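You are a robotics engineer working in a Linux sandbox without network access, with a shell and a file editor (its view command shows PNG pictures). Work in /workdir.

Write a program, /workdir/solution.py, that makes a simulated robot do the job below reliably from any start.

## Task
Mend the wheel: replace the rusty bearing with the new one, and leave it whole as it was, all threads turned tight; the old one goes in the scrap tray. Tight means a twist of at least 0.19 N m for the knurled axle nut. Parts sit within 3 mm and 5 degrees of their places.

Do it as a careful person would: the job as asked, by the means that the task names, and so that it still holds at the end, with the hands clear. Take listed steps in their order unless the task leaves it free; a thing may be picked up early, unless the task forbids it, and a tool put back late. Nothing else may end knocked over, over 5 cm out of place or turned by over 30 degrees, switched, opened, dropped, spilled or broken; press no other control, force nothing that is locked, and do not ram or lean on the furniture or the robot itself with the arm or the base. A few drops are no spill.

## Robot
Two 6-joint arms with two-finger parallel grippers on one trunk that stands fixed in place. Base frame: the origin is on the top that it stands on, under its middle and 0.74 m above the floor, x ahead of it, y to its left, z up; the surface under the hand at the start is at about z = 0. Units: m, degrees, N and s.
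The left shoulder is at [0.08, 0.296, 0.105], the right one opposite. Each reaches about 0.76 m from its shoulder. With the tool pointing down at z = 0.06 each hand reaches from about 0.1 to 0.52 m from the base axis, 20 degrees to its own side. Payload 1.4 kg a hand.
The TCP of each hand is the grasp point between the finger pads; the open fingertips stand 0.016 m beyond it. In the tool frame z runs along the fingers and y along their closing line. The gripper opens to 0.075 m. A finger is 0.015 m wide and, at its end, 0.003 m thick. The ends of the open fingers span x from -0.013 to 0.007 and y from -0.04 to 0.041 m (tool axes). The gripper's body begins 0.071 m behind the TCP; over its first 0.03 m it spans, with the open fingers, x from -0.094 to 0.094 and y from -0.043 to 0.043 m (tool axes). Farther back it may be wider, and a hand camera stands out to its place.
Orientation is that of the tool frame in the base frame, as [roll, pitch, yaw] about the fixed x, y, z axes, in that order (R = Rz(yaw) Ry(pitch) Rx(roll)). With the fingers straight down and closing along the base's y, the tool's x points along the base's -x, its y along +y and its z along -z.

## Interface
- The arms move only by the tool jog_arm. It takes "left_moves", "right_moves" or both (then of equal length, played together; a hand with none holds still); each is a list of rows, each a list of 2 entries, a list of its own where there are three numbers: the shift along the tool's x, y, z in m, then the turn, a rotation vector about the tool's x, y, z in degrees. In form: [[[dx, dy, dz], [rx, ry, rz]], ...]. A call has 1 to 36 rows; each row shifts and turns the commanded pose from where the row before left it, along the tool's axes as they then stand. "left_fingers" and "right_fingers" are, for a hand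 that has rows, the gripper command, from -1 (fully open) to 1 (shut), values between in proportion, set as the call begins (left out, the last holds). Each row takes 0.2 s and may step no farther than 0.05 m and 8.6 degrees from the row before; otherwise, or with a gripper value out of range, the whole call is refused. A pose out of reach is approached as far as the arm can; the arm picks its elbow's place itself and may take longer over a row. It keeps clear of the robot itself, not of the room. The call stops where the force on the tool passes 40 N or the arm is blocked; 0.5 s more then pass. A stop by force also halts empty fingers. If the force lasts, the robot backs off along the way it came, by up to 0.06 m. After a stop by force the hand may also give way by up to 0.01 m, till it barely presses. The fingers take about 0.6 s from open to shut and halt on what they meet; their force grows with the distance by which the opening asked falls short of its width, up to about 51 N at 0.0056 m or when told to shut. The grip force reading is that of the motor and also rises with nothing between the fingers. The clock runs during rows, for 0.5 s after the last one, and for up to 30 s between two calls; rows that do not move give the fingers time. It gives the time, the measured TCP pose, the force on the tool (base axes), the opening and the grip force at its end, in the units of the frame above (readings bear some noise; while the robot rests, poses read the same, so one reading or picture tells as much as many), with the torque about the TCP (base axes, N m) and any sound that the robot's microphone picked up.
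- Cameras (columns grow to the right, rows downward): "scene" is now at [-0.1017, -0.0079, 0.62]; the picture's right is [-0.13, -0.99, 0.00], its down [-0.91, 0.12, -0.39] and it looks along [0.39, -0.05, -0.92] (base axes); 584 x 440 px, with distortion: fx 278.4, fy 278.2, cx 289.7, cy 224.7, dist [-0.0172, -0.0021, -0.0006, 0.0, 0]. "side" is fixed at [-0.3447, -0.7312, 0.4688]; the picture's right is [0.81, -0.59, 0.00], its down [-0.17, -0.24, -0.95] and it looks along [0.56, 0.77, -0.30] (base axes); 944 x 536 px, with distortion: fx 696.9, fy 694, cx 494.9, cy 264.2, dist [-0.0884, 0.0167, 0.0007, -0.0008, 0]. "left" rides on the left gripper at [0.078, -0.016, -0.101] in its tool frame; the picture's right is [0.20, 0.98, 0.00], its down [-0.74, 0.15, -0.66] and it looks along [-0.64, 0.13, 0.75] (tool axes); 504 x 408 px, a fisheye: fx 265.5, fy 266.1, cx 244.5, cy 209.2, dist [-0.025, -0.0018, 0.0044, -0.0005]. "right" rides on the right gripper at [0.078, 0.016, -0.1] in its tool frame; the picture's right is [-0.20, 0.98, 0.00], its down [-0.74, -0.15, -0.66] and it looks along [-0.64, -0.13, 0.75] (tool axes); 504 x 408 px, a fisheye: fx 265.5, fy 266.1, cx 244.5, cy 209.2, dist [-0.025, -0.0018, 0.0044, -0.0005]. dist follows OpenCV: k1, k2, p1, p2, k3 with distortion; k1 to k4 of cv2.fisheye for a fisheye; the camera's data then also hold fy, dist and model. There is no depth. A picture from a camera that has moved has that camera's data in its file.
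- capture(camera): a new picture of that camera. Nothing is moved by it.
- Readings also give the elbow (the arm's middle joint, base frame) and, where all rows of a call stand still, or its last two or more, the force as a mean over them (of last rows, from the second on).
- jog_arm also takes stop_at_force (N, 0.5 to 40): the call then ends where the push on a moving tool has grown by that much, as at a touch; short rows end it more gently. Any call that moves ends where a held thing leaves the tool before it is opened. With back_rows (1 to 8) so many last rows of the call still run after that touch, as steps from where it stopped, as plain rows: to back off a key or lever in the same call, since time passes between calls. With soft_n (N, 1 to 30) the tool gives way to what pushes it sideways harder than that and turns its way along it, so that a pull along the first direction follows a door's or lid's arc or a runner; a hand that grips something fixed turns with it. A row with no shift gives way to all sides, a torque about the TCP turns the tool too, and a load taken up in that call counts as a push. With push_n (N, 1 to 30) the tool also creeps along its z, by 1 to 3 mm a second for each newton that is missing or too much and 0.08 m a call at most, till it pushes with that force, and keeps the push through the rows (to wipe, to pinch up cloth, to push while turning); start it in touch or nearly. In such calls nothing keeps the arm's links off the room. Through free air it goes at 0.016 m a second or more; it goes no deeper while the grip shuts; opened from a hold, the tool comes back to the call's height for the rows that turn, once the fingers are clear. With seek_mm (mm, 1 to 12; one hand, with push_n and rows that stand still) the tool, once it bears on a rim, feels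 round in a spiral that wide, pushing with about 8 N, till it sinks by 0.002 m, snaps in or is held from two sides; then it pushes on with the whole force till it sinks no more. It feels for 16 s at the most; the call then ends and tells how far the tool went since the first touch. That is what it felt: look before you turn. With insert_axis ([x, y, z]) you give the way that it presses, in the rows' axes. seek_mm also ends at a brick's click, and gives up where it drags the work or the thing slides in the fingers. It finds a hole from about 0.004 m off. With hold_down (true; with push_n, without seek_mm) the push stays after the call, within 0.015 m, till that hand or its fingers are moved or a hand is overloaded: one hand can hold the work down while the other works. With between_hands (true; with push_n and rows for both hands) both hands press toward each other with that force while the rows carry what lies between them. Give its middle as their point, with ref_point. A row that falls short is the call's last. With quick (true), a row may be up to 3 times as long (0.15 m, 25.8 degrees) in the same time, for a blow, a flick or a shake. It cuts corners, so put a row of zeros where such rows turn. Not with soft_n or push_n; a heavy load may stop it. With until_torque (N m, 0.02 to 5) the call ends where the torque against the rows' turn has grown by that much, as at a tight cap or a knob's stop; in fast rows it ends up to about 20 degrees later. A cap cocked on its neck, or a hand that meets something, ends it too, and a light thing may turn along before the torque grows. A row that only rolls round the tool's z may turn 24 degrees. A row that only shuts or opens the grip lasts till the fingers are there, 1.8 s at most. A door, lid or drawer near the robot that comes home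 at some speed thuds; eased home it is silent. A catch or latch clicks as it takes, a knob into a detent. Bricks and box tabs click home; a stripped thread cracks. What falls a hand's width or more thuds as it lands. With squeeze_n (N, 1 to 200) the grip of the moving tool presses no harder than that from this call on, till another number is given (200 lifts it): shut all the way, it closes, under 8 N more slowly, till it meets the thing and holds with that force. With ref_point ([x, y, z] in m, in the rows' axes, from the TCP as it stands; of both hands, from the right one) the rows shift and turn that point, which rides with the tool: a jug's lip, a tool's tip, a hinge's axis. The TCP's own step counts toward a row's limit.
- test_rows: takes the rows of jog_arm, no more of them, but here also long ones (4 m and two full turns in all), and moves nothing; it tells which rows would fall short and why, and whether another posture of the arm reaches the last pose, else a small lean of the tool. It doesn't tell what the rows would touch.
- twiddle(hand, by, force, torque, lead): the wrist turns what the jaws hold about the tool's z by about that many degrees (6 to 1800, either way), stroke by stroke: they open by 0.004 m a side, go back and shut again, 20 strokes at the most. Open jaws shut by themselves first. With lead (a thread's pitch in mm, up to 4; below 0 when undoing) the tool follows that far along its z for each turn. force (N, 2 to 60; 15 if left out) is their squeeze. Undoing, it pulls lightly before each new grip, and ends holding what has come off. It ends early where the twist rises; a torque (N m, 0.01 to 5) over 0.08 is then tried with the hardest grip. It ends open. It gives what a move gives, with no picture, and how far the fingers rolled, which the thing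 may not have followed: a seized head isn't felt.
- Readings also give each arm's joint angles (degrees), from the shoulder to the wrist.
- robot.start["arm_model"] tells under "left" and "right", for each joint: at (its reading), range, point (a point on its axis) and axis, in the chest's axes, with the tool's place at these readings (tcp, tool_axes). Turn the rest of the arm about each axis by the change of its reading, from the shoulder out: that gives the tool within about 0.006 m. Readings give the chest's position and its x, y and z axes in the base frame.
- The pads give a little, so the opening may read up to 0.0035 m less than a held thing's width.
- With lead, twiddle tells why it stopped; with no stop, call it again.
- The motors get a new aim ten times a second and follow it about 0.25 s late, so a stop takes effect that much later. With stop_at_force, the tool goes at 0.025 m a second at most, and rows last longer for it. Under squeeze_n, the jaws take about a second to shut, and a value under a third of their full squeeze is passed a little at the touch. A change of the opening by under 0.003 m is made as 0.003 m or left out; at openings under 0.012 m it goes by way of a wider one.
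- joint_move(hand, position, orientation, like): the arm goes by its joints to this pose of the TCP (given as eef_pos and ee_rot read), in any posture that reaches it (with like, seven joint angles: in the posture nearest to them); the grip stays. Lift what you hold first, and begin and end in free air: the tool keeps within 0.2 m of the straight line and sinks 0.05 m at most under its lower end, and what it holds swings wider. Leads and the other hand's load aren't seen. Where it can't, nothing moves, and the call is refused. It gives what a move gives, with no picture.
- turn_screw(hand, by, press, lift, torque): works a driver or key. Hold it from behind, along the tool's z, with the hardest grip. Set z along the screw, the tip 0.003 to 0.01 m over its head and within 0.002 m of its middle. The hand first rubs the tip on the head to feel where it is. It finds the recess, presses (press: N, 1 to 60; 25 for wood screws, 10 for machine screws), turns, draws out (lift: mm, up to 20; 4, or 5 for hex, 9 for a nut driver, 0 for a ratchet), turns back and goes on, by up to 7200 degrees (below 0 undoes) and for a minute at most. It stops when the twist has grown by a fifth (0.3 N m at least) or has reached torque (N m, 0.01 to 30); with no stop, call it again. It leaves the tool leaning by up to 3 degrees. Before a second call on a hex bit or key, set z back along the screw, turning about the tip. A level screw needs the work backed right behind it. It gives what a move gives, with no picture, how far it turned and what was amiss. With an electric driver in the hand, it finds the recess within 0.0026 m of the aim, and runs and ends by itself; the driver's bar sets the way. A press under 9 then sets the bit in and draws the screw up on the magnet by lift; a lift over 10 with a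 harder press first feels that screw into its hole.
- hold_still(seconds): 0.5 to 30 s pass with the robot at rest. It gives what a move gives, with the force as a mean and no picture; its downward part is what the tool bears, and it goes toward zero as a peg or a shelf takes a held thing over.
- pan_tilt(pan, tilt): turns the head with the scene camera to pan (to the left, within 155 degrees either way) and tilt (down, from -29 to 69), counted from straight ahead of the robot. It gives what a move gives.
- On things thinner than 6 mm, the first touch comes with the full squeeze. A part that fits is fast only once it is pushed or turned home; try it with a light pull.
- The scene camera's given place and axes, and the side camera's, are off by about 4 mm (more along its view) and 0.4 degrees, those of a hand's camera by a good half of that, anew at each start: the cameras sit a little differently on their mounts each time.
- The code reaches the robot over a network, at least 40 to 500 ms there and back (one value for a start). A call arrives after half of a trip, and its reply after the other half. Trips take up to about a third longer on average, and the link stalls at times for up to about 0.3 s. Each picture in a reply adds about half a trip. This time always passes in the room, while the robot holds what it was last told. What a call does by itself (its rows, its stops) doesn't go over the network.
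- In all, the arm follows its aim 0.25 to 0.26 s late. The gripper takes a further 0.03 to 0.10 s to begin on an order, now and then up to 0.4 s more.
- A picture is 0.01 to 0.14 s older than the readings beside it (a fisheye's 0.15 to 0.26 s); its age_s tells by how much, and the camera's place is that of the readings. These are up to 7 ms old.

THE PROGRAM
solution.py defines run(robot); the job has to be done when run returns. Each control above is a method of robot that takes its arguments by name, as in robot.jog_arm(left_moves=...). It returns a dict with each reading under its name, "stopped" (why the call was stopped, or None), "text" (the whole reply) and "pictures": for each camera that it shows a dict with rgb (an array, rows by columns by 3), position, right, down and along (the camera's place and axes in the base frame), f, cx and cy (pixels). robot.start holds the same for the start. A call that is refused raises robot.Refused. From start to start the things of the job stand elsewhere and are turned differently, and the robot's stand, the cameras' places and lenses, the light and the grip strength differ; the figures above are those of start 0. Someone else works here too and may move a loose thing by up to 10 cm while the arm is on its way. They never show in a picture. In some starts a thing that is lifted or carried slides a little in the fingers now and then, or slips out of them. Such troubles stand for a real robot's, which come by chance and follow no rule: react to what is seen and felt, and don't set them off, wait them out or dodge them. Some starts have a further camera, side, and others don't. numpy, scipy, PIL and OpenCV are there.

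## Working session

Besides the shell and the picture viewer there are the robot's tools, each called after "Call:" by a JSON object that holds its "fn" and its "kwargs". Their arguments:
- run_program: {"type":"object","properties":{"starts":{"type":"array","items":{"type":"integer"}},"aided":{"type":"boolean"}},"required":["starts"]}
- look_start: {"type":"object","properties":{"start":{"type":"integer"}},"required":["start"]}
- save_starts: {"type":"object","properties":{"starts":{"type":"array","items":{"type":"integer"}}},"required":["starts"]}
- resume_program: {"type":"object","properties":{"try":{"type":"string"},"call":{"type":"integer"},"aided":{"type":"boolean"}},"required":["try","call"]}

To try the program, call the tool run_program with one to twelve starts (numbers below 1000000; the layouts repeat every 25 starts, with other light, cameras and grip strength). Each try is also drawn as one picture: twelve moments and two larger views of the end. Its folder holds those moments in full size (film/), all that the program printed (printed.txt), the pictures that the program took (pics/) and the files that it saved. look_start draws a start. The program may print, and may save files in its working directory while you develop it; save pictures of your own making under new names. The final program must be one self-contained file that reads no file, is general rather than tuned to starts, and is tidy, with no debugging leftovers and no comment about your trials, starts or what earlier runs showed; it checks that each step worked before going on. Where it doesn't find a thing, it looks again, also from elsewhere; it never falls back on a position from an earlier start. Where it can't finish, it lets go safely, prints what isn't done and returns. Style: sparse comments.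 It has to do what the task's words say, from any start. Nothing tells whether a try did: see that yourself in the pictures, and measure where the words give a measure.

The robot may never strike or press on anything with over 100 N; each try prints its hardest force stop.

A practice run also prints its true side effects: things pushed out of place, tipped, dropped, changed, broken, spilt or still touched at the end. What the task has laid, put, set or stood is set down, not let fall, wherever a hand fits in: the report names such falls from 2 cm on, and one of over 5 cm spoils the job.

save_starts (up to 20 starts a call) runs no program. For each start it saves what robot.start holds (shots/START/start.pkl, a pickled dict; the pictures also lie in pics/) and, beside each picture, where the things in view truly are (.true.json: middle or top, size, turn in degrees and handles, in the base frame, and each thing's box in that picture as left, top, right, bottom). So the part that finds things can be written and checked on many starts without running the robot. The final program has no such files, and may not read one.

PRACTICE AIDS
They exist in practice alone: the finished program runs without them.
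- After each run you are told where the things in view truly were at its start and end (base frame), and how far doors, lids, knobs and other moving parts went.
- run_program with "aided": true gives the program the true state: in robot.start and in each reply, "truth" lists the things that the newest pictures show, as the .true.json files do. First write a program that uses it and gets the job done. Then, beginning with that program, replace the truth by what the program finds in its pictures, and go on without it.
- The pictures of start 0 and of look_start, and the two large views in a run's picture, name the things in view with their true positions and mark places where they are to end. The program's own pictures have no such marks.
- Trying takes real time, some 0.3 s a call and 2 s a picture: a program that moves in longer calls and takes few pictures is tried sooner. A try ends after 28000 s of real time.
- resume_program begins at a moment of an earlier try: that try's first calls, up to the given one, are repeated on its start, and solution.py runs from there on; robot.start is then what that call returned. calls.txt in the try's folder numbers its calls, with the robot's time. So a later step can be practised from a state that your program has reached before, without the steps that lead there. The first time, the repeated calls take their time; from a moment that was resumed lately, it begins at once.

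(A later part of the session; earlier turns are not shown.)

```bash
cd /workdir && cat src/a_geo.py src/b_parts.py src/c_see.py
```

```text
"""Mends the sack truck wheel: strips the axle, swaps the rusty bearing and builds the stack up again."""
import cv2
import numpy as np
from scipy.spatial.transform import Rotation

UP = np.array([0.0, 0.0, 1.0])
LEVEL = np.array([1.0, 1.0, 0.0])
norm = np.linalg.norm


class Trouble(Exception):
    pass


class Slipped(Trouble):
    pass


# Geometry

def unit(v):
    return v / norm(v, axis=-1, keepdims=True)


def ramp(x, lo, hi):
    return np.clip((x - lo) / (hi - lo), 0, 1)


def rotv(v):
    return Rotation.from_rotvec(v).as_matrix()


def logr(R):
    return Rotation.from_matrix(R).as_rotvec()


def toward(heading):
    return np.array([np.cos(np.radians(heading)), np.sin(np.radians(heading)), 0.0])


def frame(axis):
    x = unit(np.cross([0.0, 1.0, 0.0], axis) if abs(axis[1]) < 0.9 else np.cross(axis, UP))
    return np.column_stack([x, np.cross(axis, x), axis])


def tool(yaw, tilt):
    """Fingers down, the camera facing the heading yaw; tilt swings the fingers toward that heading."""
    return Rotation.from_euler('ZY', [yaw, 180 - tilt], degrees=True).as_matrix()


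class Chain:
    def __init__(self, model, chest):
        self.used = [i for i, a in enumerate(model['axis']) if norm(a) > 0.5]
        self.at = np.radians(model['at'])[self.used]
        self.low, self.high = np.radians(model['range'])[self.used].T
        self.points = np.array(model['point'])[self.used] + chest
        self.axes = unit(np.array(model['axis'])[self.used])
        self.skews = [np.cross(np.eye(3), a) for a in self.axes]
        self.tcp = np.array(model['tcp']) + chest
        self.R = Rotation.from_matrix(np.array(model['tool_axes']).T).as_matrix()

    def links(self, q):
        """The tool's pose, and a point and the axis of each joint."""
        R, t, points, axes = np.eye(3), np.zeros(3), [], []
        for p, a, K, d in zip(self.points, self.axes, self.skews, q - self.at):
            points.append(R @ p + t)
            axes.append(R @ a)
            S = np.eye(3) + np.sin(d) * K + (1 - np.cos(d)) * K @ K
            t = t + R @ (p - S @ p)
            R = R @ S
        return R @ self.tcp + t, R @ self.R, np.array(points), np.array(axes)

    def forward(self, q):
        p, R, points, axes = self.links(q)
        return p, R, np.vstack([np.cross(axes, p - points).T, axes.T])

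    def guess(self, p, R):
        d = p - 0.15 * R[:, 2] - 0.044 * R[:, 0] - self.points[0]
        heading = np.arctan2(d[1], d[0])
        twist = (np.arctan2(-R[0, 1], R[1, 1]) - heading + np.pi) % (2 * np.pi) - np.pi
        return np.r_[heading * np.sign(self.axes[0, 2]), np.radians([10, 105, 55, 90]), twist * np.sign(self.axes[5, 2])]

    def inverse(self, p, R, q):
        """Joint angles near q for a pose, whatever the joints' ranges; None if it is beyond the arm."""
        weight = np.array([1, 1, 1, 0.2, 0.2, 0.2])
        for _ in range(30):
            here, axes, J = self.forward(q)
            e = np.r_[p - here, logr(R @ axes.T)] * weight
            if norm(e) < 1e-5:
                return q
            J = J * weight[:, None]
            dq = np.linalg.solve(J.T @ J + 1e-4 * np.eye(6), J.T @ e)
            q = q + dq * min(1, 0.4 / np.abs(dq).max())
        return None

    def slack(self, q):
        return -np.inf if q is None else np.degrees(np.minimum(q - self.low, self.high - q).min())


# The parts

RED, DARK, STEEL, BLUE, GOLD, GREEN, RUST, NONE, OUTSIDE = range(9)


class Shape:
    """A turned part; its outline is given as (radius, height, material of the face that follows) in mm."""

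    def __init__(self, *outline):
        points = np.array(outline, float)
        self.a = points[:, :2] / 1000
        self.b = np.roll(self.a, -1, axis=0)
        self.material = points[:, 2].astype(int)
        self.radius, self.height = self.a.max(0)

    def cast(self, o, d):
        (r0, z0), (r1, z1) = self.a.T, self.b.T
        flat = z1 == z0
        k = (r1 - r0) / np.where(flat, 1, z1 - z0)
        dz = np.where(np.abs(d[:, 2:]) < 1e-9, 1e-9, d[:, 2:])
        dd, od, oo = (d[:, :2] ** 2).sum(1, keepdims=True), d[:, :2] @ o[:2, None], o[:2] @ o[:2]
        m = r0 + k * (o[2] - z0)
        A, B, C = dd - (k * dz) ** 2, od - m * k * dz, oo - m * m
        with np.errstate(invalid='ignore', divide='ignore'):
            root = np.sqrt(B * B - A * C)
            best = np.full(A.shape, np.inf)
            for t in ((-B - root) / A, (-B + root) / A):
                z = o[2] + t * dz
                best = np.where(~flat & (t > 0) & ((z - z0) * (z - z1) <= 0), np.minimum(best, t), best)
            t = (z0 - o[2]) / dz
            r = np.sqrt(oo + 2 * t * od + t * t * dd)
            best = np.where(flat & (t > 0) & ((r - r0) * (r - r1) <= 0), t, best)
        return best.min(1), self.material[best.argmin(1)]

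    def contour(self, eye, spacing):
        """Points and tangents of its circles and of its flanks' outlines as seen from eye."""
        P, T = [], []
        for (r0, z0), (r1, z1) in zip(self.a, self.b):
            if r0 > 0:
                a = np.linspace(0, 2 * np.pi, int(np.clip(2 * np.pi * r0 / spacing, 16, 120)), endpoint=False)
                P.append(np.c_[r0 * np.cos(a), r0 * np.sin(a), np.full(len(a), z0)])
                T.append(np.c_[-np.sin(a), np.cos(a), 0 * a])
            if abs(z1 - z0) > 0.002 and r0 > 0:
                c = (r0 + (r1 - r0) / (z1 - z0) * (eye[2] - z0)) / (norm(eye[:2]) + 1e-9)
                for side in (-1, 1) if abs(c) < 1 else ():
                    a = np.arctan2(eye[1], eye[0]) + side * np.arccos(c)
                    p0, p1 = (np.array([r * np.cos(a), r * np.sin(a), z]) for r, z in ((r0, z0), (r1, z1)))
                    n = int(abs(z1 - z0) / spacing) + 1
                    P.append(p0 + np.outer(np.arange(n) + 0.5, p1 - p0) / n)
                    T.append(np.tile(unit(p1 - p0), (n, 1)))
        return np.vstack(P), np.vstack(T)


class Body:
    """Shapes on one axis, each with the height of its foot."""

    def __init__(self, shapes, foot, axis=UP):
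        self.shapes, self.foot, self.axis = shapes, np.array(foot, float), np.array(axis, float)
        self.middle = max((z + 0.75 * s.height for s, z in shapes if s is not AXLE), default=0.0)
        self.spread = np.zeros((5, 5))

    def at(self, z):
        return self.foot + z * self.axis

    @property
    def centre(self):
        return self.at(self.middle)

    @property
    def lean(self):
        return np.degrees(np.arccos(np.clip(self.axis[2], -1, 1)))

    def carried(self, p, R):
        return Body(self.shapes, p + R @ self.foot, R @ self.axis)

    def within(self, p, R):
        return self.carried(-R.T @ p, R.T)

    def cast(self, eye, d):
        F = frame(self.axis)
        t, m = map(np.array, zip(*(s.cast((eye - self.at(z)) @ F, d @ F) for s, z in self.shapes)))
        return t.min(0), m[t.argmin(0), np.arange(len(d))]

    def contour(self, eye, spacing):
        F = frame(self.axis)
        found = [(*s.contour((eye - self.at(z)) @ F, spacing), z) for s, z in self.shapes]
        return np.vstack([P @ F.T + self.at(z) for P, _, z in found]), np.vstack([T @ F.T for _, T, _ in found])


class Part:
    """seat: height of its foot on the axle; the pads take it at the height grip, where it is so wide."""

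    def __init__(self, name, shape, seat, grip, width, weight=0.0, play=0.013):
        self.name, self.shape, self.seat, self.grip, self.width, self.weight = name, shape, seat, grip, width, weight
        self.opening = min(width + 2 * play, 0.075)

    def body(self, foot, axis=UP):
        return Body([(self.shape, 0.0)], foot, axis)


def ring(bore, radius, height, material):
    return Shape(*((r, z, material) for r, z in (
        (bore + 1, 0), (bore, 1), (bore, height - 1), (bore + 1, height),
        (radius - 1, height), (radius, height - 1), (radius, 1), (radius - 1, 0))))


AXLE = Shape((0, 143, STEEL), (5, 143, NONE), (5, 128, STEEL), (8, 128, NONE), (8, 119, NONE), (10, 117, NONE),
             (10, 34, NONE), (0, 34, NONE))
STAND = Shape((0, 34, GREEN), (18, 34, GREEN), (18, 8, GREEN), (48, 8, GREEN), (48, 0, GREEN), (0, 0, GREEN))
BEARING = Shape((10.5, 0, NONE), (10.5, 15, NONE), (11.2, 16, STEEL), (13, 16, BLUE), (18, 16, STEEL), (20.2, 16, NONE),
                (21, 15, NONE), (21, 0, STEEL))
RUSTY = Part('rusty bearing', ring(10.5, 21, 16, RUST), 0.034, 0.0085, 0.041)
SPARE = Part('new bearing', BEARING, 0.034, 0.009, 0.041, play=0.01)
WHEEL = Part('wheel', Shape(
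    (21.5, 49, RED), (21.5, 56, RED), (27, 56, RED), (27, 31, RED), (55, 31, RED), (55, 46, RED), (61, 46, DARK),
    (72, 47, DARK), (78.5, 41, DARK), (80, 28, DARK), (78.5, 15, DARK), (72, 9, DARK), (61, 10, RED), (55, 10, RED),
    (55, 25, RED), (27, 25, RED), (27, 0, RED), (21.5, 0, RED), (21.5, 7, RED), (14, 7, RED), (14, 49, RED)),
    0.043, 0.043, 0.053, weight=5.2)
OUTER = Part('outer bearing', BEARING, 0.092, 0.0155, 0.041)
COLLAR = Part('collar', ring(10.4, 15.8, 10, DARK), 0.108, 0.009, 0.031)
NUT = Part('nut', Shape((8.7, 0, GOLD), (8.7, 16, GOLD), (19.1, 16, GOLD), (19.8, 15.3, GOLD), (19.8, 4, GOLD), (16, 4, GOLD),
                        (16, 0, GOLD)), 0.119, 0.011, 0.039)
CAP = Part('cap', Shape((0, 18, RED), (11.8, 18, RED), (14.8, 15, RED), (14.8, 0, RED), (0, 0, RED)), 0.135, 0.0115, 0.029)
PITCH = 0.0015
TRAY_HALF, TRAY_RIM, TRAY_FLOOR = np.array([0.07, 0.05]), 0.036, 0.004
LEAFLET_HALF, LEAFLET_DEPTH, LEAFLET_TOP, LEAFLET_SLOPE = 0.21, 0.2, 0.265, np.radians(63)


# Seeing

WOOD = np.array([0.16, -0.2])


def tint(rgb):
    return np.log((rgb[..., ::2] + 6) / (rgb[..., 1:2] + 6))


def balance(colour, true_tint):
    u, v = np.exp(np.clip(true_tint - tint(colour), -0.25, 0.25))
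    return np.array([u, 1, v], np.float32)


def materials(rgb):
    """How much each colour is like each material."""
    (u, v), top = np.moveaxis(tint(rgb), -1, 0), rgb.max(-1)
    grey = ramp(u - v, 0.33, 0.15) * ramp(np.abs(u), 0.3, 0.15) * ramp(v - u, 0.45, 0.2)
    return np.stack([
        ramp(u + np.minimum(v, 0), 0.15, 0.45),
        ramp(top, 130, 70) * grey,
        ramp(top, 60, 120) * grey,
        ramp(v - u, 0.1, 0.45),
        ramp(v, -0.4, -0.7) * ramp(u + v, 0.1, -0.2),
        ramp(u, -0.14, -0.3) * ramp(v, 0.2, 0.05),
        ramp(u + v, -0.03, 0.06) * ramp(u, 0.0, 0.06) * ramp(u, 0.65, 0.45),
        0 * u], -1)


class View:
    def __init__(self, pic, gain=1.0):
        self.rgb = cv2.GaussianBlur(np.asarray(pic['rgb'], np.float32) * gain, (0, 0), 0.6)
        self.eye = np.array(pic['position'], float)
        self.R = Rotation.from_matrix(np.column_stack([pic['right'], pic['down'], pic['along']])).as_matrix()
        self.f = np.array([pic['f'], pic.get('fy', pic['f'])])
        self.c = np.array([pic['cx'], pic['cy']])
        self.k = np.r_[pic.get('dist', []), np.zeros(5)][:5]
        self.fisheye = pic.get('model') == 'fisheye'
        self.hidden = np.zeros(self.rgb.shape[:2], np.uint8)

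    def carry(self, p, R):
        self.eye, self.R = p + R @ self.eye, R @ self.R

    def distort(self, x):
        k, r2 = self.k, np.minimum((x ** 2).sum(-1, keepdims=True), 3.0)
        if self.fisheye:
            return x * (1 + r2 * (k[0] + r2 * (k[1] + r2 * (k[2] + r2 * k[3]))))
        p = k[[3, 2]]
        return x * (1 + r2 * (k[0] + r2 * (k[1] + r2 * k[4])) + 2 * (x @ p)[..., None]) + r2 * p

    def project(self, P):
        X = (P - self.eye) @ self.R
        if self.fisheye:
            r = norm(X[..., :2], axis=-1, keepdims=True) + 1e-12
            x = X[..., :2] / r * np.minimum(np.arctan2(r, X[..., 2:]), 1.6)
        else:
            x = X[..., :2] / np.maximum(X[..., 2:], 1e-3)
        return self.distort(x) * self.f + self.c

    def rays(self, uv):
        x = y = (uv - self.c) / self.f
        for _ in range(6):
            x = x + y - self.distort(x)
        t = norm(x, axis=-1, keepdims=True) + 1e-12
        d = np.concatenate([x * np.sin(t) / t, np.cos(t)] if self.fisheye else [x, 1 + 0 * t], -1)
        return unit(d) @ self.R.T

    def sample(self, uv, image=None):
        u, v = np.moveaxis(uv.astype(np.float32), -1, 0)
        return cv2.remap(self.rgb if image is None else image, u, v, cv2.INTER_LINEAR, borderMode=cv2.BORDER_REPLICATE)

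    def usable(self, uv):
        h, w = self.hidden.shape
        ok = (uv > 3).all(-1) & (uv < [w - 4, h - 4]).all(-1)
        if self.fisheye:
            ok &= norm((uv - self.c) / self.f, axis=-1) < 0.95
        ij = np.rint(uv * ok[..., None]).astype(int)
        return ok & (self.hidden[ij[..., 1], ij[..., 0]] == 0)

    def hide(self, P):
        hull = cv2.convexHull(np.rint(self.project(P)).astype(np.int32))
        cv2.fillConvexPoly(self.hidden, hull, 1)
        cv2.polylines(self.hidden, [hull], True, 1, 5)


def level_grid(half, step):
    a = step * np.arange(-int(half / step), int(half / step) + 1)
    return np.stack(np.meshgrid(a, a, [0.0], indexing='ij'), -1)[:, :, 0]


class Plan:
    """A picture redrawn from above, on the level of the point centre."""

    def __init__(self, view, centre, half, step):
        self.points, self.step = centre + level_grid(half, step), step
        uv = view.project(self.points)
        self.rgb, self.seen = view.sample(uv), view.usable(uv).astype(np.float32)
        self.like = materials(self.rgb)

    def mean(self, values, mask):
        total, count = (cv2.filter2D(np.float32(x), -1, np.float32(mask), borderType=cv2.BORDER_CONSTANT)
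                        for x in (values * self.seen, self.seen))
        return total / np.maximum(count, 0.6 * mask.sum())

    def match(self, labels):
        """How well a pattern of materials fits around each point."""
        kinds = np.unique(labels[labels < NONE])
        return np.mean([self.mean(self.like[..., m], labels == m) - self.mean(self.like[..., m], (labels != m) & (labels < OUTSIDE))
                        for m in kinds], axis=0)

    def rounds(self, shape, count=4):
        """The likeliest places of an upright shape, with their scores."""
        grid = level_grid(shape.radius + 0.012, self.step)
        t, labels = shape.cast(10 * UP, unit(grid.reshape(-1, 3) - 10 * UP))
        labels = np.where(np.isfinite(t), labels, NONE).reshape(grid.shape[:2])
        score, found = self.match(np.where(norm(grid, axis=-1) > shape.radius + 0.012, OUTSIDE, labels)), []
        for _ in range(count):
            place = self.points.reshape(-1, 3)[score.argmax()]
            found.append((score.max(), place * LEVEL))
            score = np.where(norm(self.points - place, axis=-1) < 1.5 * shape.radius, -1, score)
        return found

    def oblong(self, material, half, band, yaws):
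        """The best place and yaw of a rectangle; band is the other-coloured margin behind, ahead and at the sides."""
        grid, best = level_grid(norm(half) + 1.5 * max(band), self.step), (-1, None, None)
        for yaw in yaws:
            x, y = grid @ toward(yaw), np.abs(grid @ toward(yaw + 90))
            around = (x > -half[0] - band[0]) & (x < half[0] + band[1]) & (y < half[1] + band[2])
            score = self.match(np.where((np.abs(x) < half[0]) & (y < half[1]), material, np.where(around, NONE, OUTSIDE)))
            if score.max() > best[0]:
                best = score.max(), self.points.reshape(-1, 3)[score.argmax()] * LEVEL, yaw
        return best


def cast(view, bodies, uv):
    d = view.rays(uv)
    t, m = np.full(len(d), np.inf), np.full(len(d), NONE)
    for body in bodies:
        tb, mb = body.cast(view.eye, d)
        m, t = np.where(tb < t, mb, m), np.minimum(t, tb)
    return t, m


def borders(view, body, others):
    """The body's visible borders: points, normals in the picture and the materials on both sides."""
    P, T = body.contour(view.eye, 3 * norm(body.centre - view.eye) / view.f[0])
    uv = view.project(P)
    n = unit(view.project(P + 1e-4 * T) - uv + 1e-12)[:, ::-1] * [1, -1]
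    P, uv, n = (x[view.usable(uv)] for x in (P, uv, n))
    bodies = [body, *others]
    (ta, a), (tb, b) = (cast(view, bodies, uv + s * n) for s in (-0.15, 0.15))
    keep = (a != b) & (np.minimum(ta, tb) > norm(P - view.eye, axis=1) - 0.004)
    P, uv, n, a, b = (x[keep] for x in (P, uv, n, a, b))
    keep = (cast(view, bodies, uv - 2 * n)[1] == a) & (cast(view, bodies, uv + 2 * n)[1] == b)
    return [x[keep] for x in (P, n, a, b)]


def find_steps(view, uv, n, a, b, reach):
    """The offset along each normal to the best step from material a to b, and how clear that is."""
    t = np.arange(-reach - 3, reach + 3.25, 0.5)
    colour = view.sample(uv[:, None] + t[:, None] * n[:, None])
    like, row = materials(colour), np.arange(len(uv))
    side = like[row, :, a] - like[row, :, b]
    k = np.arange(6, len(t) - 6)
    step = sum(side[:, k - s] - side[:, k + s] for s in (2, 3, 4)) / np.where((a == NONE) | (b == NONE), 3, 4.5)[:, None]
    root = np.sqrt(colour + 4)
    change = norm(root[:, 2:] - root[:, :-2], axis=2)
    best = (np.maximum(step, 0) * np.sqrt(change[:, k - 1]) * (1 - 0.5 * (t[k] / reach) ** 2)).argmax(1)
    profile = colour[row[:, None], k[best, None] + np.arange(-4, 5)]
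    jump = profile[:, -1] - profile[:, 0]
    slope = np.maximum((np.diff(profile, axis=1) * jump[:, None]).sum(2), 0) ** 2 + 1e-9
    offset = t[k[best]] + slope @ (np.arange(-3.5, 4) * 0.5) / slope.sum(1)
    return offset, ramp(step[row, best], 0.1, 0.5) * ramp(norm(jump, axis=1), 6, 20)


def track(view, body, others=(), reaches=(12, 6, 3, 2, 2), loose=0.01, lean=4.0):
    """Fits the body's place and axis to the picture; returns the share of its borders that were found."""
    centre0, axis0 = body.centre, body.axis
    F = frame(axis0)[:, :2]
    prior = 1 / np.r_[[loose] * 3, [np.radians(lean)] * 2] ** 2
    TRACKS.append(trace(view, body, others, reaches, loose, lean))  #DEV
    for reach in reaches:
        P, n, a, b = borders(view, body, others)
        if len(P) < 12:
            return 0.0
        uv = view.project(P)
        offset, clear = find_steps(view, uv, n, a, b, reach)
        moves = [*np.eye(3)] + [np.cross(w, P - body.centre) for w in F.T]
        J = np.column_stack([((view.project(P + 1e-5 * m) - uv) * n).sum(1) / 1e-5 for m in moves])
        drift = np.r_[body.centre - centre0, np.cross(axis0, body.axis) @ F]
        x = np.zeros(5)
        for scale in np.geomspace(reach, max(0.4, reach / 8), 8):
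            w = clear / (1 + ((offset - J @ x) / scale) ** 2) ** 2 / max(1, scale) ** 2 * min(1, 100 / len(P))
            information = J.T @ (J * w[:, None]) + np.diag(prior)
            x = np.linalg.solve(information, J.T @ (w * offset) - prior * drift)
        centre = body.centre + x[:3]
        body.axis = unit(rotv(F @ x[3:]) @ body.axis)
        body.foot = centre - body.middle * body.axis
    T = np.eye(5)
    T[3:, 3:] = np.cross(F.T, body.axis).T[:2]
    body.spread = T @ np.linalg.inv(information) @ T.T
    view.last = (P, uv, n, a, b, offset, clear, offset - J @ x)  #DEV
    return float(np.mean(clear * (np.abs(offset - J @ x) < 1.0)))
```

```bash
cd /workdir && cat src/d_arm.py src/z_dev.py; cat mk.py off.py ed.py
```

```text
# The arms

STILL = [[0, 0, 0], [0, 0, 0]]
WIDEST = 0.075
STIFFNESS = np.array([80.0, 80, 80, 40, 10, 10])
LAG = np.array([0, 0, 0, 0.5, 0.5, 0.5])
PAD = np.array([-0.002, 0, 0.01])
# The hand in tool axes, in mm; a finger's y counts from its inner face.
FINGER = np.array([(5, 0, 16), (5, 3, 16), (-4.4, 0, 16), (-4.4, 3, 16), (7, 0, -11), (7, 7, -11), (-28, 0, -11),
                   (-28, 7, -11), (7, 16, -32), (-46, 0, -32), (-46, 16, -32), (7, 25, -54), (-64, 25, -54),
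                   (7, 0, -71), (7, 25, -71), (-79, 0, -71), (-79, 25, -71)]) / 1000
FINGERTIP = np.array([(6.9, 5.4, -6), (4.9, 3, 16), (4.9, 0, 16), (-4.4, 0, 16), (-18.2, 0, 0)]) / 1000
RAIL = np.array([(7, y, z) for y in (-50, 50) for z in (-64, -110)]) / 1000
HAND_BALLS = np.array([(*(34 * toward(a) + [-44, 0, -88]), 18) for a in range(0, 360, 45)]
                      + [(-44, 0, z, 45) for z in (-130, -180, -230)] + [(75, 0, -112, 32), (30, 0, -125, 20)]) / 1000


def pinch(part, tilt, aside=0.0, higher=0.0):
    """The part in tool axes, as a hand with that tilt should hold it."""
    axis = tool(0, tilt).T @ UP
    return part.body(PAD + [0, aside, 0] - (part.grip + higher) * axis, axis)


def tilt_of(hold):
    return np.degrees(np.arctan2(-hold.axis[0], -hold.axis[2]))


def stand(hold, foot, R):
    """The tool pose near R that stands what is held upright on foot."""
    R = rotv(np.cross(R @ hold.axis, UP)) @ R
    return foot - R @ hold.foot, R


def eased(length, step):
    """Shares of a way, row by row, with a soft start and end."""
    n = int(np.ceil(length / step - 1e-6))
    paces = np.array([0.5] + [1] * (n - 1) + [0.4, 0.1] if n > 1 else [1])
    return np.cumsum(paces) / paces.sum()


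def on_finger(points, gap, side):
    return (points + [0, gap / 2, 0]) * [1, side, 1]


class Arm:
    """Poses are true ones: they come from the read joints plus offsets that the hand camera learns, site by site."""

    def __init__(self, robot, name):
        self.robot, self.name = robot, name
        self.chain = Chain(robot.start['arm_model'][name], np.array(robot.start['chest position']))
        self.base = self.chain.points[0] * LEVEL
        self.offset = np.radians([0, 0.5, 0.5, 1.0, 0, 0])
        self.spread = np.diag(np.radians([2.5, 1.2, 1.2, 2.5, 2.0, 2.0]) ** 2)
        self.site, self.sites = 'axle', {}
        self.friction = np.radians([[0.35, 0.7, 0.65, 0.6, 0.55, 0.46], [0.43, 1.0, 1.0, 0.5, 0.64, 0.54]])
        self.gain, self.camera_shift = 1.0, np.zeros(3)
        self.part = self.hold = None
        self.load, self.heard = 0.0, ''
        self.read(robot.start)
        self.aim = self.lead = self.learnt_at = self.q

    def read(self, reply):
        value = {key[len(self.name) + 1:]: np.array(v) for key, v in reply.items() if key.startswith(self.name + '_')}
        self.reading = value['eef_pos'], Rotation.from_euler('xyz', value['ee_rot'], degrees=True).as_matrix()
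        self.q = self.chain.inverse(*self.reading, np.radians(value['joint angles'])[self.chain.used])
        self.gap, self.twist = float(value['finger_gap']), value['moment'][2]
        self.heard += ' '.join(line for line in reply.get('text', '').split('\n') if 'heard' in line)
        self.reply = reply  #DEV

    @property
    def pose(self):
        return self.chain.forward(self.q + self.offset)[:2]

    @property
    def held(self):
        return self.hold.carried(*self.pose)

    def heading(self, p):
        return np.degrees(np.arctan2(p[1] - self.base[1], p[0] - self.base[0]))

    def swung(self, q):
        return np.degrees(q[0]) * np.sign(self.chain.axes[0, 2])

    def perch(self, heading, radius=0.21):
        """Joint positions with the hand high up, at that heading and radius from the arm's base."""
        pose = self.base + [radius, 0, 0.213], tool(0, 14)
        q = self.chain.inverse(*pose, self.chain.guess(*pose))
        return np.r_[np.radians(heading) * np.sign(self.chain.axes[0, 2]), q[1:]]

    def gate(self, heading):
        """A perch on the way to that heading, well away from the trunk."""
        side = np.sign(self.base[1])
        return self.perch(side * max(side * heading, -25), 0.19)

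    def solve(self, pose, near=None):
        q = self.chain.inverse(*pose, self.chain.guess(*pose) if near is None else near + self.offset)
        return None if q is None else q - self.offset

    def slack(self, *poses):
        return min(self.chain.slack(self.solve(pose)) for pose in poses)

    def balls(self, q, gap=None):
        """The wrist, the hand and, unless a gap is given, what it holds, as balls (x, y, z, radius)."""
        fingers = np.vstack([on_finger(FINGER, gap or self.gap, side) for side in (-1, 1)])
        balls = [HAND_BALLS, np.c_[fingers, np.full(len(fingers), 0.001)]]
        if self.part and not gap:
            r = self.part.shape.height / 2
            rim = np.array([toward(a) for a in range(0, 360, 30)]) @ frame(self.hold.axis).T
            balls.append(np.c_[self.hold.at(r) + rim * (self.part.shape.radius - 0.8 * r), np.full(len(rim), r)])
        balls = np.vstack(balls)
        p, R, points, axes = self.chain.links(q + self.offset)
        motor = points[4] + 0.04 * axes[4] * np.sign(axes[4] @ (points[4] - points[5]))
        return np.vstack([np.c_[p + balls[:, :3] @ R.T, balls[:, 3]], np.c_[[points[3], motor], [0.04, 0.036]]])

    def passes(self, path, then=()):
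        """Whether the robot would follow these joint positions without meeting itself."""
        aims = self.aims([*path, *then])[0]
        picks = np.unique(np.linspace(0, len(path) - 1, 36 - len(then)).round().astype(int))
        rows = self.rows([aims[i] for i in picks] + aims[len(path):], np.inf)[0]
        return 'short' not in self.robot.test_rows(**{self.name + '_moves': rows})['text']

    def anchor(self):
        """Makes the commanded pose a known one."""
        p, R = self.reading
        self.aim = self.lead = self.q
        angles = Rotation.from_matrix(R).as_euler('xyz', degrees=True)
        self.read(self.robot.joint_move(hand=self.name, position=p.tolist(), orientation=angles.tolist()))

    def jog(self, rows, opening=None, **options):
        """Returns whether the rows ran out, rather than ending on the torque asked for."""
        if opening is not None:
            options[self.name + '_fingers'] = float(np.clip(1 - 2 * opening / WIDEST, -1, 1))
        reply = self.robot.jog_arm(**{self.name + '_moves': rows}, **options)
        self.read(reply)
        stop = reply['stopped'] or ''
        note(self, reply)  #DEV
        if stop or 'out of reach' in reply['text']:
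            self.aim = self.lead = self.q
        if self.part and self.gap < self.part.width - 0.008:
            raise Slipped(f'the {self.part.name} slipped out')
        if (stop and 'torque grew' not in stop) or 'out of reach' in reply['text']:
            raise Trouble(stop or f'the {self.name} arm fell short')
        return not stop

    def fingers(self, opening):
        self.jog([STILL] * 2, opening)

    def rows(self, aims, scale=1):
        """The rows to these aims and the aim that they end in. The robot rounds rows, so the remainder is carried on."""
        rows, last, aims = [], self.aim, list(aims)
        p0, R0 = self.chain.forward(last)[:2]
        while aims:
            p, R = self.chain.forward(aims[0])[:2]
            shift, turn = (R0.T @ (p - p0)).round(4), np.degrees(logr(R0.T @ R)).round(1)
            if norm(shift) > 0.049 * scale or norm(turn) > 8.5 * scale:
                aims.insert(0, (last + aims[0]) / 2)
            else:
                rows.append([shift.tolist(), turn.tolist()])
                p0, R0, last = p0 + R0 @ shift, R0 @ rotv(np.radians(turn)), aims.pop(0)
        end = self.chain.inverse(p0, R0, last)
        return rows, last if end is None else end

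    def aims(self, path, push=0.0):
        """What to command for these joint positions: the aims lead by the joints' friction, lag and sag."""
        aims, lead, last, way = [], self.lead, self.q, np.zeros(6)
        for q in path:
            step = q - last
            moving = np.abs(step) > np.radians(0.025)
            way = np.where(moving, step + way * (way * step > 0), way)
            last = np.where(moving, q, last)
            lead = np.where(moving, q + np.where(step > 0, self.friction[0], -self.friction[1]), lead)
            sag = self.chain.forward(q)[2][2] * (self.load - push) / STIFFNESS
            aims.append(np.clip(lead + sag + LAG * step, self.chain.low + 0.003, self.chain.high - 0.003))
        return aims, lead, way

    def drive(self, path, push=0.0, free=0.0, **options):
        """Follows joint positions; a move through free air corrects the friction by the share free of its error."""
        if any(self.chain.slack(q) < -4 for q in path):
            raise Trouble(f'the {self.name} arm cannot reach that far')
        q0 = self.q  #DEV
        aims, self.lead, way = self.aims([*path, path[-1]], push)
        rows, self.aim = self.rows(aims, 3 if options.get('quick') else 1)
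        rows.append(STILL)
        finished = all(self.jog(rows[i:i + 36], **options) for i in range(0, len(rows), 36))
        DRIVES.append((self.name, DEV['clock'], q0, path[-1], way, self.aim, self.q, free, self.load, push, self.friction, finished, self.part and self.part.name))  #DEV
        if free:
            short = np.clip(path[-1] - self.q, -0.01, 0.01) * free
            self.friction = np.clip(self.friction + [short * (way > 0), -short * (way < 0)], 0.001, 0.03)
        return finished

    def follow(self, poses, **options):
        path = [self.q]
        for pose in poses:
            path.append(self.solve(pose, path[-1]))
            if path[-1] is None:
                raise Trouble(f'the {self.name} arm cannot reach that far')
        return self.drive(path[1:], **options)

    def move(self, pose, step=0.015, **options):
        (p0, R0), (p, R) = self.pose, pose
        turn = logr(R0.T @ R)
        shares = eased(max(norm(p - p0) / step, np.degrees(norm(turn)) / 4), 1)
        return self.follow([(p0 + s * (p - p0), R0 @ rotv(s * turn)) for s in shares], **options)

    def settle(self, pose, within, **options):
        """Moves, and again until the hand is that close to the pose."""
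        self.move(pose, **options)
        for _ in range(2):
            log('  settle', (self.pose[0] - pose[0]) * 1000, np.degrees(logr(self.pose[1] @ pose[1].T)))  #DEV
            if norm(self.pose[0] - pose[0]) < within:
                break
            self.move(pose, free=0.6)

    def rise(self, height, **options):
        """Goes straight up, as far toward that height of the TCP as the arm reaches."""
        p, R = self.pose
        for z in np.arange(height, p[2], -0.01):
            if self.chain.slack(self.solve((p * LEVEL + z * UP, R), self.q)) > 1:
                return self.move((p * LEVEL + z * UP, R), **options)

    def let_go(self, opening):
        self.part = self.hold = None
        self.load, self.lead = 0.0, self.q
        rows, self.aim = self.rows([self.q])
        self.jog(rows)
        self.fingers(opening)

    def hand_view(self, pic):
        """The picture with its camera in tool axes."""
        view, (p, R) = View(pic, self.gain), self.reading
        view.carry(self.camera_shift - R.T @ p, R.T)
        return view

    def glance(self):
        return self.hand_view(self.robot.capture(camera=self.name)['pictures'][self.name])

    def look(self):
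        view = self.glance()
        for side in (-1, 1):
            finger = on_finger(FINGER, self.gap, side)
            view.hide(finger[:8])
            view.hide(finger[4:])
        view.hide(RAIL)
        view.carry(*self.pose)
        return view

    def check_camera(self, views):
        """Learns from the open grey fingers where the camera really sits, and its colour cast."""
        view, steps = views[-1], np.arange(-13, 13.1, 0.25)
        shifts = np.stack(np.meshgrid(steps, steps), -1).reshape(-1, 2)
        glow = np.mean([np.log(np.maximum(v.rgb[..., 0] - 0.5 * v.rgb[..., 2], 0) + 15) for v in views], axis=0)
        found, slopes, backs = [], [], []
        for side in (-1, 1):
            corners, counts = on_finger(FINGERTIP, self.gap, side), (14, 3, 4, 12)
            T = np.repeat(np.diff(corners, axis=0), counts, axis=0)
            P = np.repeat(corners[:-1], counts, axis=0) + T * np.concatenate([(np.arange(n) + 0.5) / n for n in counts])[:, None]
            uv = view.project(P)
            n = unit(view.project(P + 0.01 * T) - uv)[:, ::-1] * [-side, side]
            outside, inside = (view.sample(uv + shifts[:, None] + s * n, glow) for s in (1, -1))
            found.append(shifts[np.clip(outside - inside, -0.3, 0.5).mean(1).argmax()])
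            tip = on_finger(np.array([0.004, 0.001, 0.01]), self.gap, side)
            slopes.append((view.project(tip + 1e-5 * np.eye(3)) - view.project(tip)).T / 1e-5)
            backs += [on_finger(np.array([0.007, y, z]), self.gap, side) for y in (0.008, 0.014) for z in (-0.04, -0.05, -0.06)]
        J, found = np.vstack(slopes), np.concatenate(found)
        shift = np.linalg.lstsq(J, found, rcond=None)[0]
        log(self.name, 'camera', shift * 1000, 'res %.2f' % np.abs(J @ shift - found).max())  #DEV
        if np.abs(J @ shift - found).max() < 1.5:
            self.camera_shift = -shift
        greys = [v.sample(view.project(np.array([backs])))[0] for v in views]
        self.gain = balance(np.median(np.vstack(greys), axis=0), 0.0)

    def work_at(self, site):
        if site != self.site:
            self.sites[self.site] = self.offset, self.spread, self.learnt_at
            self.offset, self.spread, self.learnt_at = self.sites.get(site, self.sites[self.site])
            self.site = site

    def learn(self, seen, known, play=0.0002):
        """Shifts the offsets so that what was seen lies where it is known to be, within play; returns it in that place."""
        gone = np.degrees(np.abs(self.q - self.learnt_at))
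        spread = self.spread + np.diag(np.radians(0.05 + 0.1 * np.tanh(gone) + 0.008 * gone.max()) ** 2)
        noise = seen.spread + np.diag(np.square([play, play, 0.0002, 0.003, 0.003]))
        seen, start = seen.within(*self.pose), self.offset
        for _ in range(3):
            p, R, J = self.chain.forward(self.q + self.offset)
            body = seen.carried(p, R)
            H = np.vstack([J[:3] + np.cross(J[3:].T, body.centre - p).T, np.cross(J[3:].T, body.axis).T[:2]])
            miss = np.r_[known.centre - body.centre, (known.axis - body.axis)[:2]]
            K = spread @ H.T @ np.linalg.inv(H @ spread @ H.T + noise)
            self.offset = start + K @ (miss + H @ (self.offset - start))
        self.spread, self.learnt_at = (np.eye(6) - K @ H) @ spread, self.q
        return seen.carried(*self.pose)




import pickle, time, base64
np.set_printoptions(precision=1, suppress=True, linewidth=220)
DEV = dict(calls=0, pics=0, clock=0.0, truth=[], t0=time.time(), resume=__RESUME__, model=__MODEL__, stop=__STOP__, only=__ONLY__, undo=__UNDO__)
TRACKS, DRIVES = [], []
NAMES = {'rusty bearing': 'rusty', 'new bearing': 'bearing', 'outer bearing': 'bearing', 'wheel': 'sack truck wheel', 'collar': 'spacer', 'nut': 'knurled', 'cap': 'hub cap'}
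PARTS = {p.name: p for p in (RUSTY, SPARE, WHEEL, OUTER, COLLAR, NUT, CAP)}
SHAPES = {id(p.shape): p.name for p in PARTS.values()}
SHAPES.update({id(AXLE): 'axle', id(STAND): 'stand'})


def log(*a):
    print('%4.0f' % DEV['clock'], *a)


def log_fit(tag, q, seen, known):
    log('  fit', tag, 'q=%.2f' % q, (seen.centre - known.centre) * 1000, np.degrees((seen.axis - known.axis)[:2]), 'pic', DEV['pics'])


def note(arm, reply):
    extra = [l for l in reply['text'].split('\n') if not l.startswith(('left_', 'right_', 'chest', 'head', 'clock')) and 'allow a turn' not in l and 'stops so far' not in l and l.strip()]
    if extra: log('  !!', *extra, 'gap %.1f' % (arm.gap * 1000))
    if arm.part and abs(arm.gap - DEV.get('gap', 0)) > 0.0005 and DEV.get('part') is arm.part: log('  gap change %.1f -> %.1f' % (DEV['gap'] * 1000, arm.gap * 1000), reply[arm.name + '_grasp_force'])
    DEV['gap'], DEV['part'] = arm.gap, arm.part


def true_place(arm, part):
    if not DEV['truth']: return ''
    arm.robot.capture(camera=arm.name)
    T = [t for t in DEV['truth'] if t['name'].startswith(NAMES[part.name]) and 'centre' in t]
    if not T: return 'TRUE ?'
    t = min(T, key=lambda t: norm(np.array(t['centre']) - arm.pose[0]))
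    return 'TRUE %s t%s y%.0f' % (((np.array(t['centre']) - part.shape.height / 2 * UP) * 1000).round().astype(int), t['tilt'], t['yaw'])


def pack(b):
    return [(SHAPES[id(s)], z) for s, z in b.shapes], b.foot.copy(), b.axis.copy()


def trace(view, body, others, reaches, loose, lean):
    return dict(pic=DEV['pics'], eye=view.eye, R=view.R, hidden=np.packbits(view.hidden), gain=DEV.get('gain'), body=pack(body), others=[pack(o) for o in others], args=(reaches, loose, lean), truth=DEV['truth'])


class Spy:
    def __init__(self, robot):
        self.robot, self.Refused = robot, robot.Refused
        self.start = dict(robot.start)
        self.start.setdefault('arm_model', DEV['model'])

    def __getattr__(self, name):
        def call(**k):
            r = getattr(self.robot, name)(**k)
            DEV['calls'] += 1; DEV['pics'] += len(r.get('pictures') or {}); DEV['clock'] = r.get('clock', DEV['clock'])
            if r.get('pictures') and 'truth' in r: DEV['truth'] = r['truth']
            if name == 'capture' and k['camera'] in ('left', 'right'): DEV['gain'] = getattr(DEV['job'], k['camera']).gain
            return r
        return call


def dump():
    import zlib
    pickle.dump(DRIVES, open('drives.pkl', 'wb'))
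    open('tracks.pkl', 'wb').write(zlib.compress(pickle.dumps(TRACKS)))


def skip_step(job, i, name):
    DEV['job'] = job
    keys = ('offset', 'spread', 'site', 'sites', 'friction', 'gain', 'camera_shift', 'aim', 'lead', 'learnt_at')
    if DEV['resume']:
        s = pickle.loads(base64.b64decode(DEV['resume']))
        if i < s['step']: return True
        DEV['resume'] = None; DEV['calls'] = s['calls']
        for arm in (job.left, job.right): arm.__dict__.update(s[arm.name])
        job.__dict__.update(s['job']); job.stack = [PARTS[n] for n in s['stack']]; job.place = {PARTS[n]: f for n, f in s['place'].items()}
        for n, f in s['floor'].items():
            plan = Plan.__new__(Plan); centre, plan.step, seen, bare = f; plan.points = centre + level_grid(0.35, plan.step); plan.seen = np.float32(seen); job.floor[n] = plan, bare
    if DEV['only'] and i > 0:
        if i == 1:
            job.rest(job.left); job.take(job.right, SPARE, True); job.over_axle(job.right); job.check_hold(job.right)
        return True
    if DEV['stop'] is not None and i >= DEV['stop']: return True
    s = dict(step=i, calls=DEV['calls'], stack=[p.name for p in job.stack], place={p.name: f for p, f in job.place.items()},
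             job={k: v for k, v in job.__dict__.items() if k not in ('robot', 'left', 'right', 'stack', 'place', 'floor')},
             floor={n: (f[0].points.mean((0, 1)), f[0].step, f[0].seen > 0, f[1]) for n, f in job.floor.items()})
    for arm in (job.left, job.right): s[arm.name] = {k: arm.__dict__[k] for k in keys}
    pickle.dump(s, open('ck%02d.pkl' % i, 'wb')); dump()
    log('=== step', i, name, 'call', DEV['calls'], 'real %.0f' % (time.time() - DEV['t0']))
    return False


_run = run


def run(robot):
    import sys, io, traceback
    out, sys.stdout = sys.stdout, io.StringIO()
    try:
        _run(Spy(robot))
    except Exception:
        print(traceback.format_exc())
    finally:
        text, sys.stdout = sys.stdout.getvalue(), out
        dump(); open('log.txt', 'w').write(text)
        print('\n'.join(l[:100] for l in text.splitlines() if not l[:4].strip().isdigit())[-400:])
"""mk.py final | dev [stop=N] [resume=runs/X/ckNN.pkl]"""
import sys,pickle,glob,base64
src=''.join(open(f).read() for f in sorted(glob.glob('src/[a-y]_*.py')))
if sys.argv[1]=='final':
    src=''.join(l for l in src.splitlines(True) if '#DEV' not in l)
else:
    o=dict(a.split('=') for a in sys.argv[2:]); res=None
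    if 'resume' in o:
        b=open(o['resume'],'rb').read(); res=base64.b64encode(b).decode(); print('call',pickle.loads(b)['calls'])
    src+=open('src/z_dev.py').read().replace('__MODEL__',repr(pickle.load(open('shots/0/start.pkl','rb'))['arm_model'])).replace('__RESUME__',repr(res)).replace('__STOP__',o.get('stop','None')).replace('__ONLY__',o.get('only','0')).replace('__UNDO__',o.get('undo','0'))
open('solution.py','w').write(src); compile(src,'solution.py','exec'); print(len(src.splitlines()),'lines')
import pickle,json,glob
src=''.join(open(f).read() for f in sorted(glob.glob('/workdir/src/[a-y]_*.py')))
exec(''.join(l for l in src.splitlines(True) if '#DEV' not in l))
np.set_printoptions(precision=1, suppress=True, linewidth=200)
def things(s):
    T={}
    for f in glob.glob(f'/workdir/shots/{s}/pics/*.true.json'):
        for t in json.load(open(f))['things']:
            if 'centre' in t: T[t['name']+('0' if t['name']=='bearing' and t['centre'][2]<0.05 else '')]=t
    return T
def layout(s):
    T=things(s); L=T['leaflet']
    return dict(axle=np.array(T['sack truck wheel']['centre'])*LEVEL, spare=np.array(T['bearing0']['centre'])*LEVEL,
                tray=(np.array(T['scrap tray']['centre'])*LEVEL,T['scrap tray']['yaw']), leaflet=(np.array(L['centre'])*LEVEL-0.0965*toward(L['yaw']+90),L['yaw']+90))
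class Fake:
    Refused=KeyError
    def __init__(s,n): s.start=pickle.load(open(f'/workdir/shots/{n}/start.pkl','rb'))
    def test_rows(s,**k): return dict(text='')
def mkjob(s):
    job=Job(Fake(s)); L=layout(s); job.axle,job.tray,job.leaflet=L['axle'],L['tray'],L['leaflet']; job.place={SPARE:L['spare']}; job.stack=[]
    job.tilt={'right':-25}; job.pan=-50
    return job
if __name__=='__main__':
    import sys
    for s in map(int,sys.argv[1:]):
        job=mkjob(s); arm=job.right; foot=job.place[SPARE]; print(s,foot*1000,job.tray)
        print('     '+''.join('%4d'%y for y in range(-130,131,10)))
        for opening in (0.067,0.057):
          for tilt in (-39,-31,-25,-19,-10,5,15):
            hold=pinch(SPARE,tilt); line='%4d '%tilt
            for yaw in range(-130,131,10):
                P=job.postures(arm,hold,foot,opening,HOVER,[SPARE],[yaw])
                line+='%4.0f'%(P[0][1]*1000) if P else '   -'
            print(line)
def sub(f,*pairs):
    s=open(f).read()
    for a,b in pairs:
        assert s.count(a)==1,(f,a,s.count(a))
        s=s.replace(a,b)
    open(f,'w').write(s)
def between(f,a,b,new):
    s=open(f).read(); i=s.index(a); j=s.index(b,i); open(f,'w').write(s[:i]+new+s[j:])
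```

```bash
cd /workdir && sed -n 365,400p src/e_job.py; ls runs | tail -30; grep -n "step 8" -A60 runs/031_start18/log.txt | cut -c1-170 | head -120
```

```text
            self.unscrew(arm)
        arm.load = part.weight
        self.stack.remove(part)
        del self.place[part]
        arm.move(self.at_axle(arm, arm.hold, CLEAR), step=0.008)
        if arm.held.foot[2] < AXLE.height + 0.003:
            raise Trouble(f'the {part.name} is stuck on the axle')

    def pick_up(self, arm, part):
        arm.work_at('table')
        was = self.place[part]
        if norm(was) < 0.22:
            self.turn_head(round(np.degrees(np.arctan2(was[1], was[0]))))
        self.go(arm, arm.gate(arm.heading(was)), opening=WIDEST)
        hold, R, opening, room, path = self.approach(arm, part)
        arm.drive(path, free=0.4)
        if not self.sight_loose(arm, part, was):
            return self.search(arm, part, was)
        if norm(self.place[part] - was) > np.clip(room - 0.01, 0.008, 0.025):
            return
        was = self.place[part]
        arm.move(stand(hold, was + 0.028 * UP, R), free=0.4)
        if not self.sight_loose(arm, part, was) or norm(self.place[part] - was) > 0.012:
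            return arm.move(stand(hold, was + HOVER * UP, R))
        arm.settle(stand(hold, self.place[part], R), 0.003, step=0.007, opening=opening)
        if self.close_on(arm, part, self.place[part]):
            arm.load = part.weight
            del self.place[part]
        arm.move(stand(hold, was + HOVER * UP, R), step=0.012)

    def take(self, arm, part, regrip):
        """With regrip, a part that sits too askew in the fingers is set down and taken anew."""
        for _ in range(8):
            if part not in self.place:
                self.search(arm, part, (self.axle + arm.base) / 2)
            (self.take_off if part in self.stack else self.pick_up)(arm, part)
026_start18
026_start5
027_start1
027_start11
027_start13
027_start16
027_start17
027_start18
027_start27
027_start3
027_start34
027_start37
027_start44
027_start5
028_start1
029_start1
030_start1
030_start3
031_start13
031_start17
031_start18
031_start29
031_start3
031_start31
031_start35
031_start44
031_start46
031_start47
031_start48
031_start49
181: 441 === step 8 fitting the new bearing call 277 real 727
182- 444 route right [ 236.  -214.1  218.2] vias 0 room 45
183- 447   try tilt -25 yaw -70 aside 0 room 14 passing 8 grade 0
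184- 447   try tilt -25 yaw 70 aside 0 room 14 passing 8 grade 0
185- 447   try tilt -31 yaw 60 aside 0 room 16 passing 11 grade 0
186- 447   try tilt -31 yaw 50 aside 0 room 16 passing 15 grade 0
187- 447   try tilt -31 yaw 40 aside 0 room 16 passing 21 grade 0
188- 447   try tilt -31 yaw 30 aside 0 room 16 passing 27 grade 0
189- 447   try tilt -31 yaw 0 aside 0 room 15 passing 46 grade 0
190- 447   try tilt -31 yaw 20 aside 0 room 15 passing 34 grade 0
191- 447   try tilt -31 yaw 10 aside 0 room 15 passing 41 grade 0
192- 447   try tilt -31 yaw -70 aside 0 room 15 passing 8 grade 0
193- 447   try tilt -31 yaw 70 aside 0 room 15 passing 8 grade 0
194- 447   try tilt -25 yaw -60 aside 0 room 10 passing 11 grade 0
195- 447   try tilt -25 yaw 60 aside 0 room 10 passing 11 grade 0
196- 447   try tilt -31 yaw 40 aside 8 room 21 passing 24 grade 0
197- 447   try tilt -25 yaw 60 aside 8 room 17 passing 13 grade 0
198- 447   try tilt -31 yaw 50 aside 8 room 20 passing 20 grade 0
199- 447   try tilt -31 yaw 30 aside 8 room 20 passing 29 grade 0
200- 447   try tilt -25 yaw 50 aside 0 room 8 passing 15 grade 0
201- 447   try tilt -31 yaw 20 aside 8 room 18 passing 34 grade 0
202- 447   try tilt -25 yaw 50 aside 8 room 15 passing 20 grade 0
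203- 447   try tilt -19 yaw -70 aside 0 room 9 passing 5 grade 0
204- 447   try tilt -19 yaw 70 aside 0 room 9 passing 5 grade 0
205- 447   try tilt -25 yaw -70 aside -8 room 14 passing 14 grade 0
206- 447   try tilt -25 yaw 70 aside 8 room 14 passing 14 grade 0
207- 447   try tilt -31 yaw -80 aside 0 room 9 passing 4 grade 0
208- 447   try tilt -31 yaw 80 aside 0 room 9 passing 4 grade 0
209- 447   try tilt -31 yaw 60 aside 8 room 17 passing 17 grade 0
210- 447   try tilt -31 yaw 10 aside 8 room 17 passing 39 grade 0
211- 447   try tilt -25 yaw 40 aside 0 room 5 passing 21 grade 0
212- 447   try tilt -25 yaw -80 aside 0 room 5 passing -0 grade 0
213- 447   try tilt -25 yaw 80 aside 0 room 5 passing -0 grade 0
214- 447   try tilt -31 yaw 70 aside 8 room 16 passing 16 grade 0
215- 447   try tilt -31 yaw 0 aside -8 room 15 passing 45 grade 0
216- 447   try tilt -19 yaw 60 aside 8 room 14 passing 17 grade 0
217- 447   try tilt -31 yaw -70 aside -8 room 15 passing 16 grade 0
218- 447   try tilt -19 yaw -60 aside 0 room 6 passing 11 grade 0
219- 447   try tilt -19 yaw 60 aside 0 room 6 passing 11 grade 0
220- 447   try tilt -25 yaw 40 aside 8 room 11 passing 24 grade 0
221- 447   try tilt -25 yaw 30 aside 0 room 3 passing 27 grade 0
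222- 447   try tilt -31 yaw 10 aside -8 room 14 passing 43 grade 0
223- 447   try tilt -31 yaw 20 aside -8 room 13 passing 35 grade 0
224- 447   try tilt -19 yaw -60 aside -8 room 11 passing 17 grade 0
225- 447   try tilt -25 yaw 30 aside 8 room 8 passing 29 grade 0
226- 447   try tilt -31 yaw 30 aside -8 room 12 passing 27 grade 0
227- 447   try tilt -19 yaw -70 aside -8 room 10 passing 10 grade 0
228- 447   try tilt -19 yaw 70 aside 8 room 10 passing 10 grade 0
229- 447   try tilt -31 yaw 40 aside -8 room 11 passing 18 grade 0
230- 447   try tilt -31 yaw -80 aside -8 room 10 passing 10 grade 0
231- 447   try tilt -31 yaw 80 aside 8 room 10 passing 10 grade 0
232- 447   try tilt -31 yaw 50 aside -8 room 10 passing 11 grade 0
233- 447   try tilt -19 yaw 50 aside 8 room 8 passing 20 grade 0
234- 447   try tilt -25 yaw -80 aside -8 room 6 passing 6 grade 0
235- 447   try tilt -25 yaw 80 aside 8 room 6 passing 6 grade 0
236- 447   try tilt -25 yaw -60 aside -8 room 6 passing 17 grade 0
237- 447   try tilt -25 yaw 20 aside 8 room 5 passing 34 grade 0
238- 447   try tilt -31 yaw 0 aside 8 room 7 passing 37 grade 0
239- 447   try tilt -25 yaw -10 aside -8 room 2 passing 38 grade 0
240- 447   try tilt -25 yaw 10 aside 8 room 2 passing 39 grade 0
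241- 447   try tilt -25 yaw -60 aside 8 room 3 passing 5 grade 0
```

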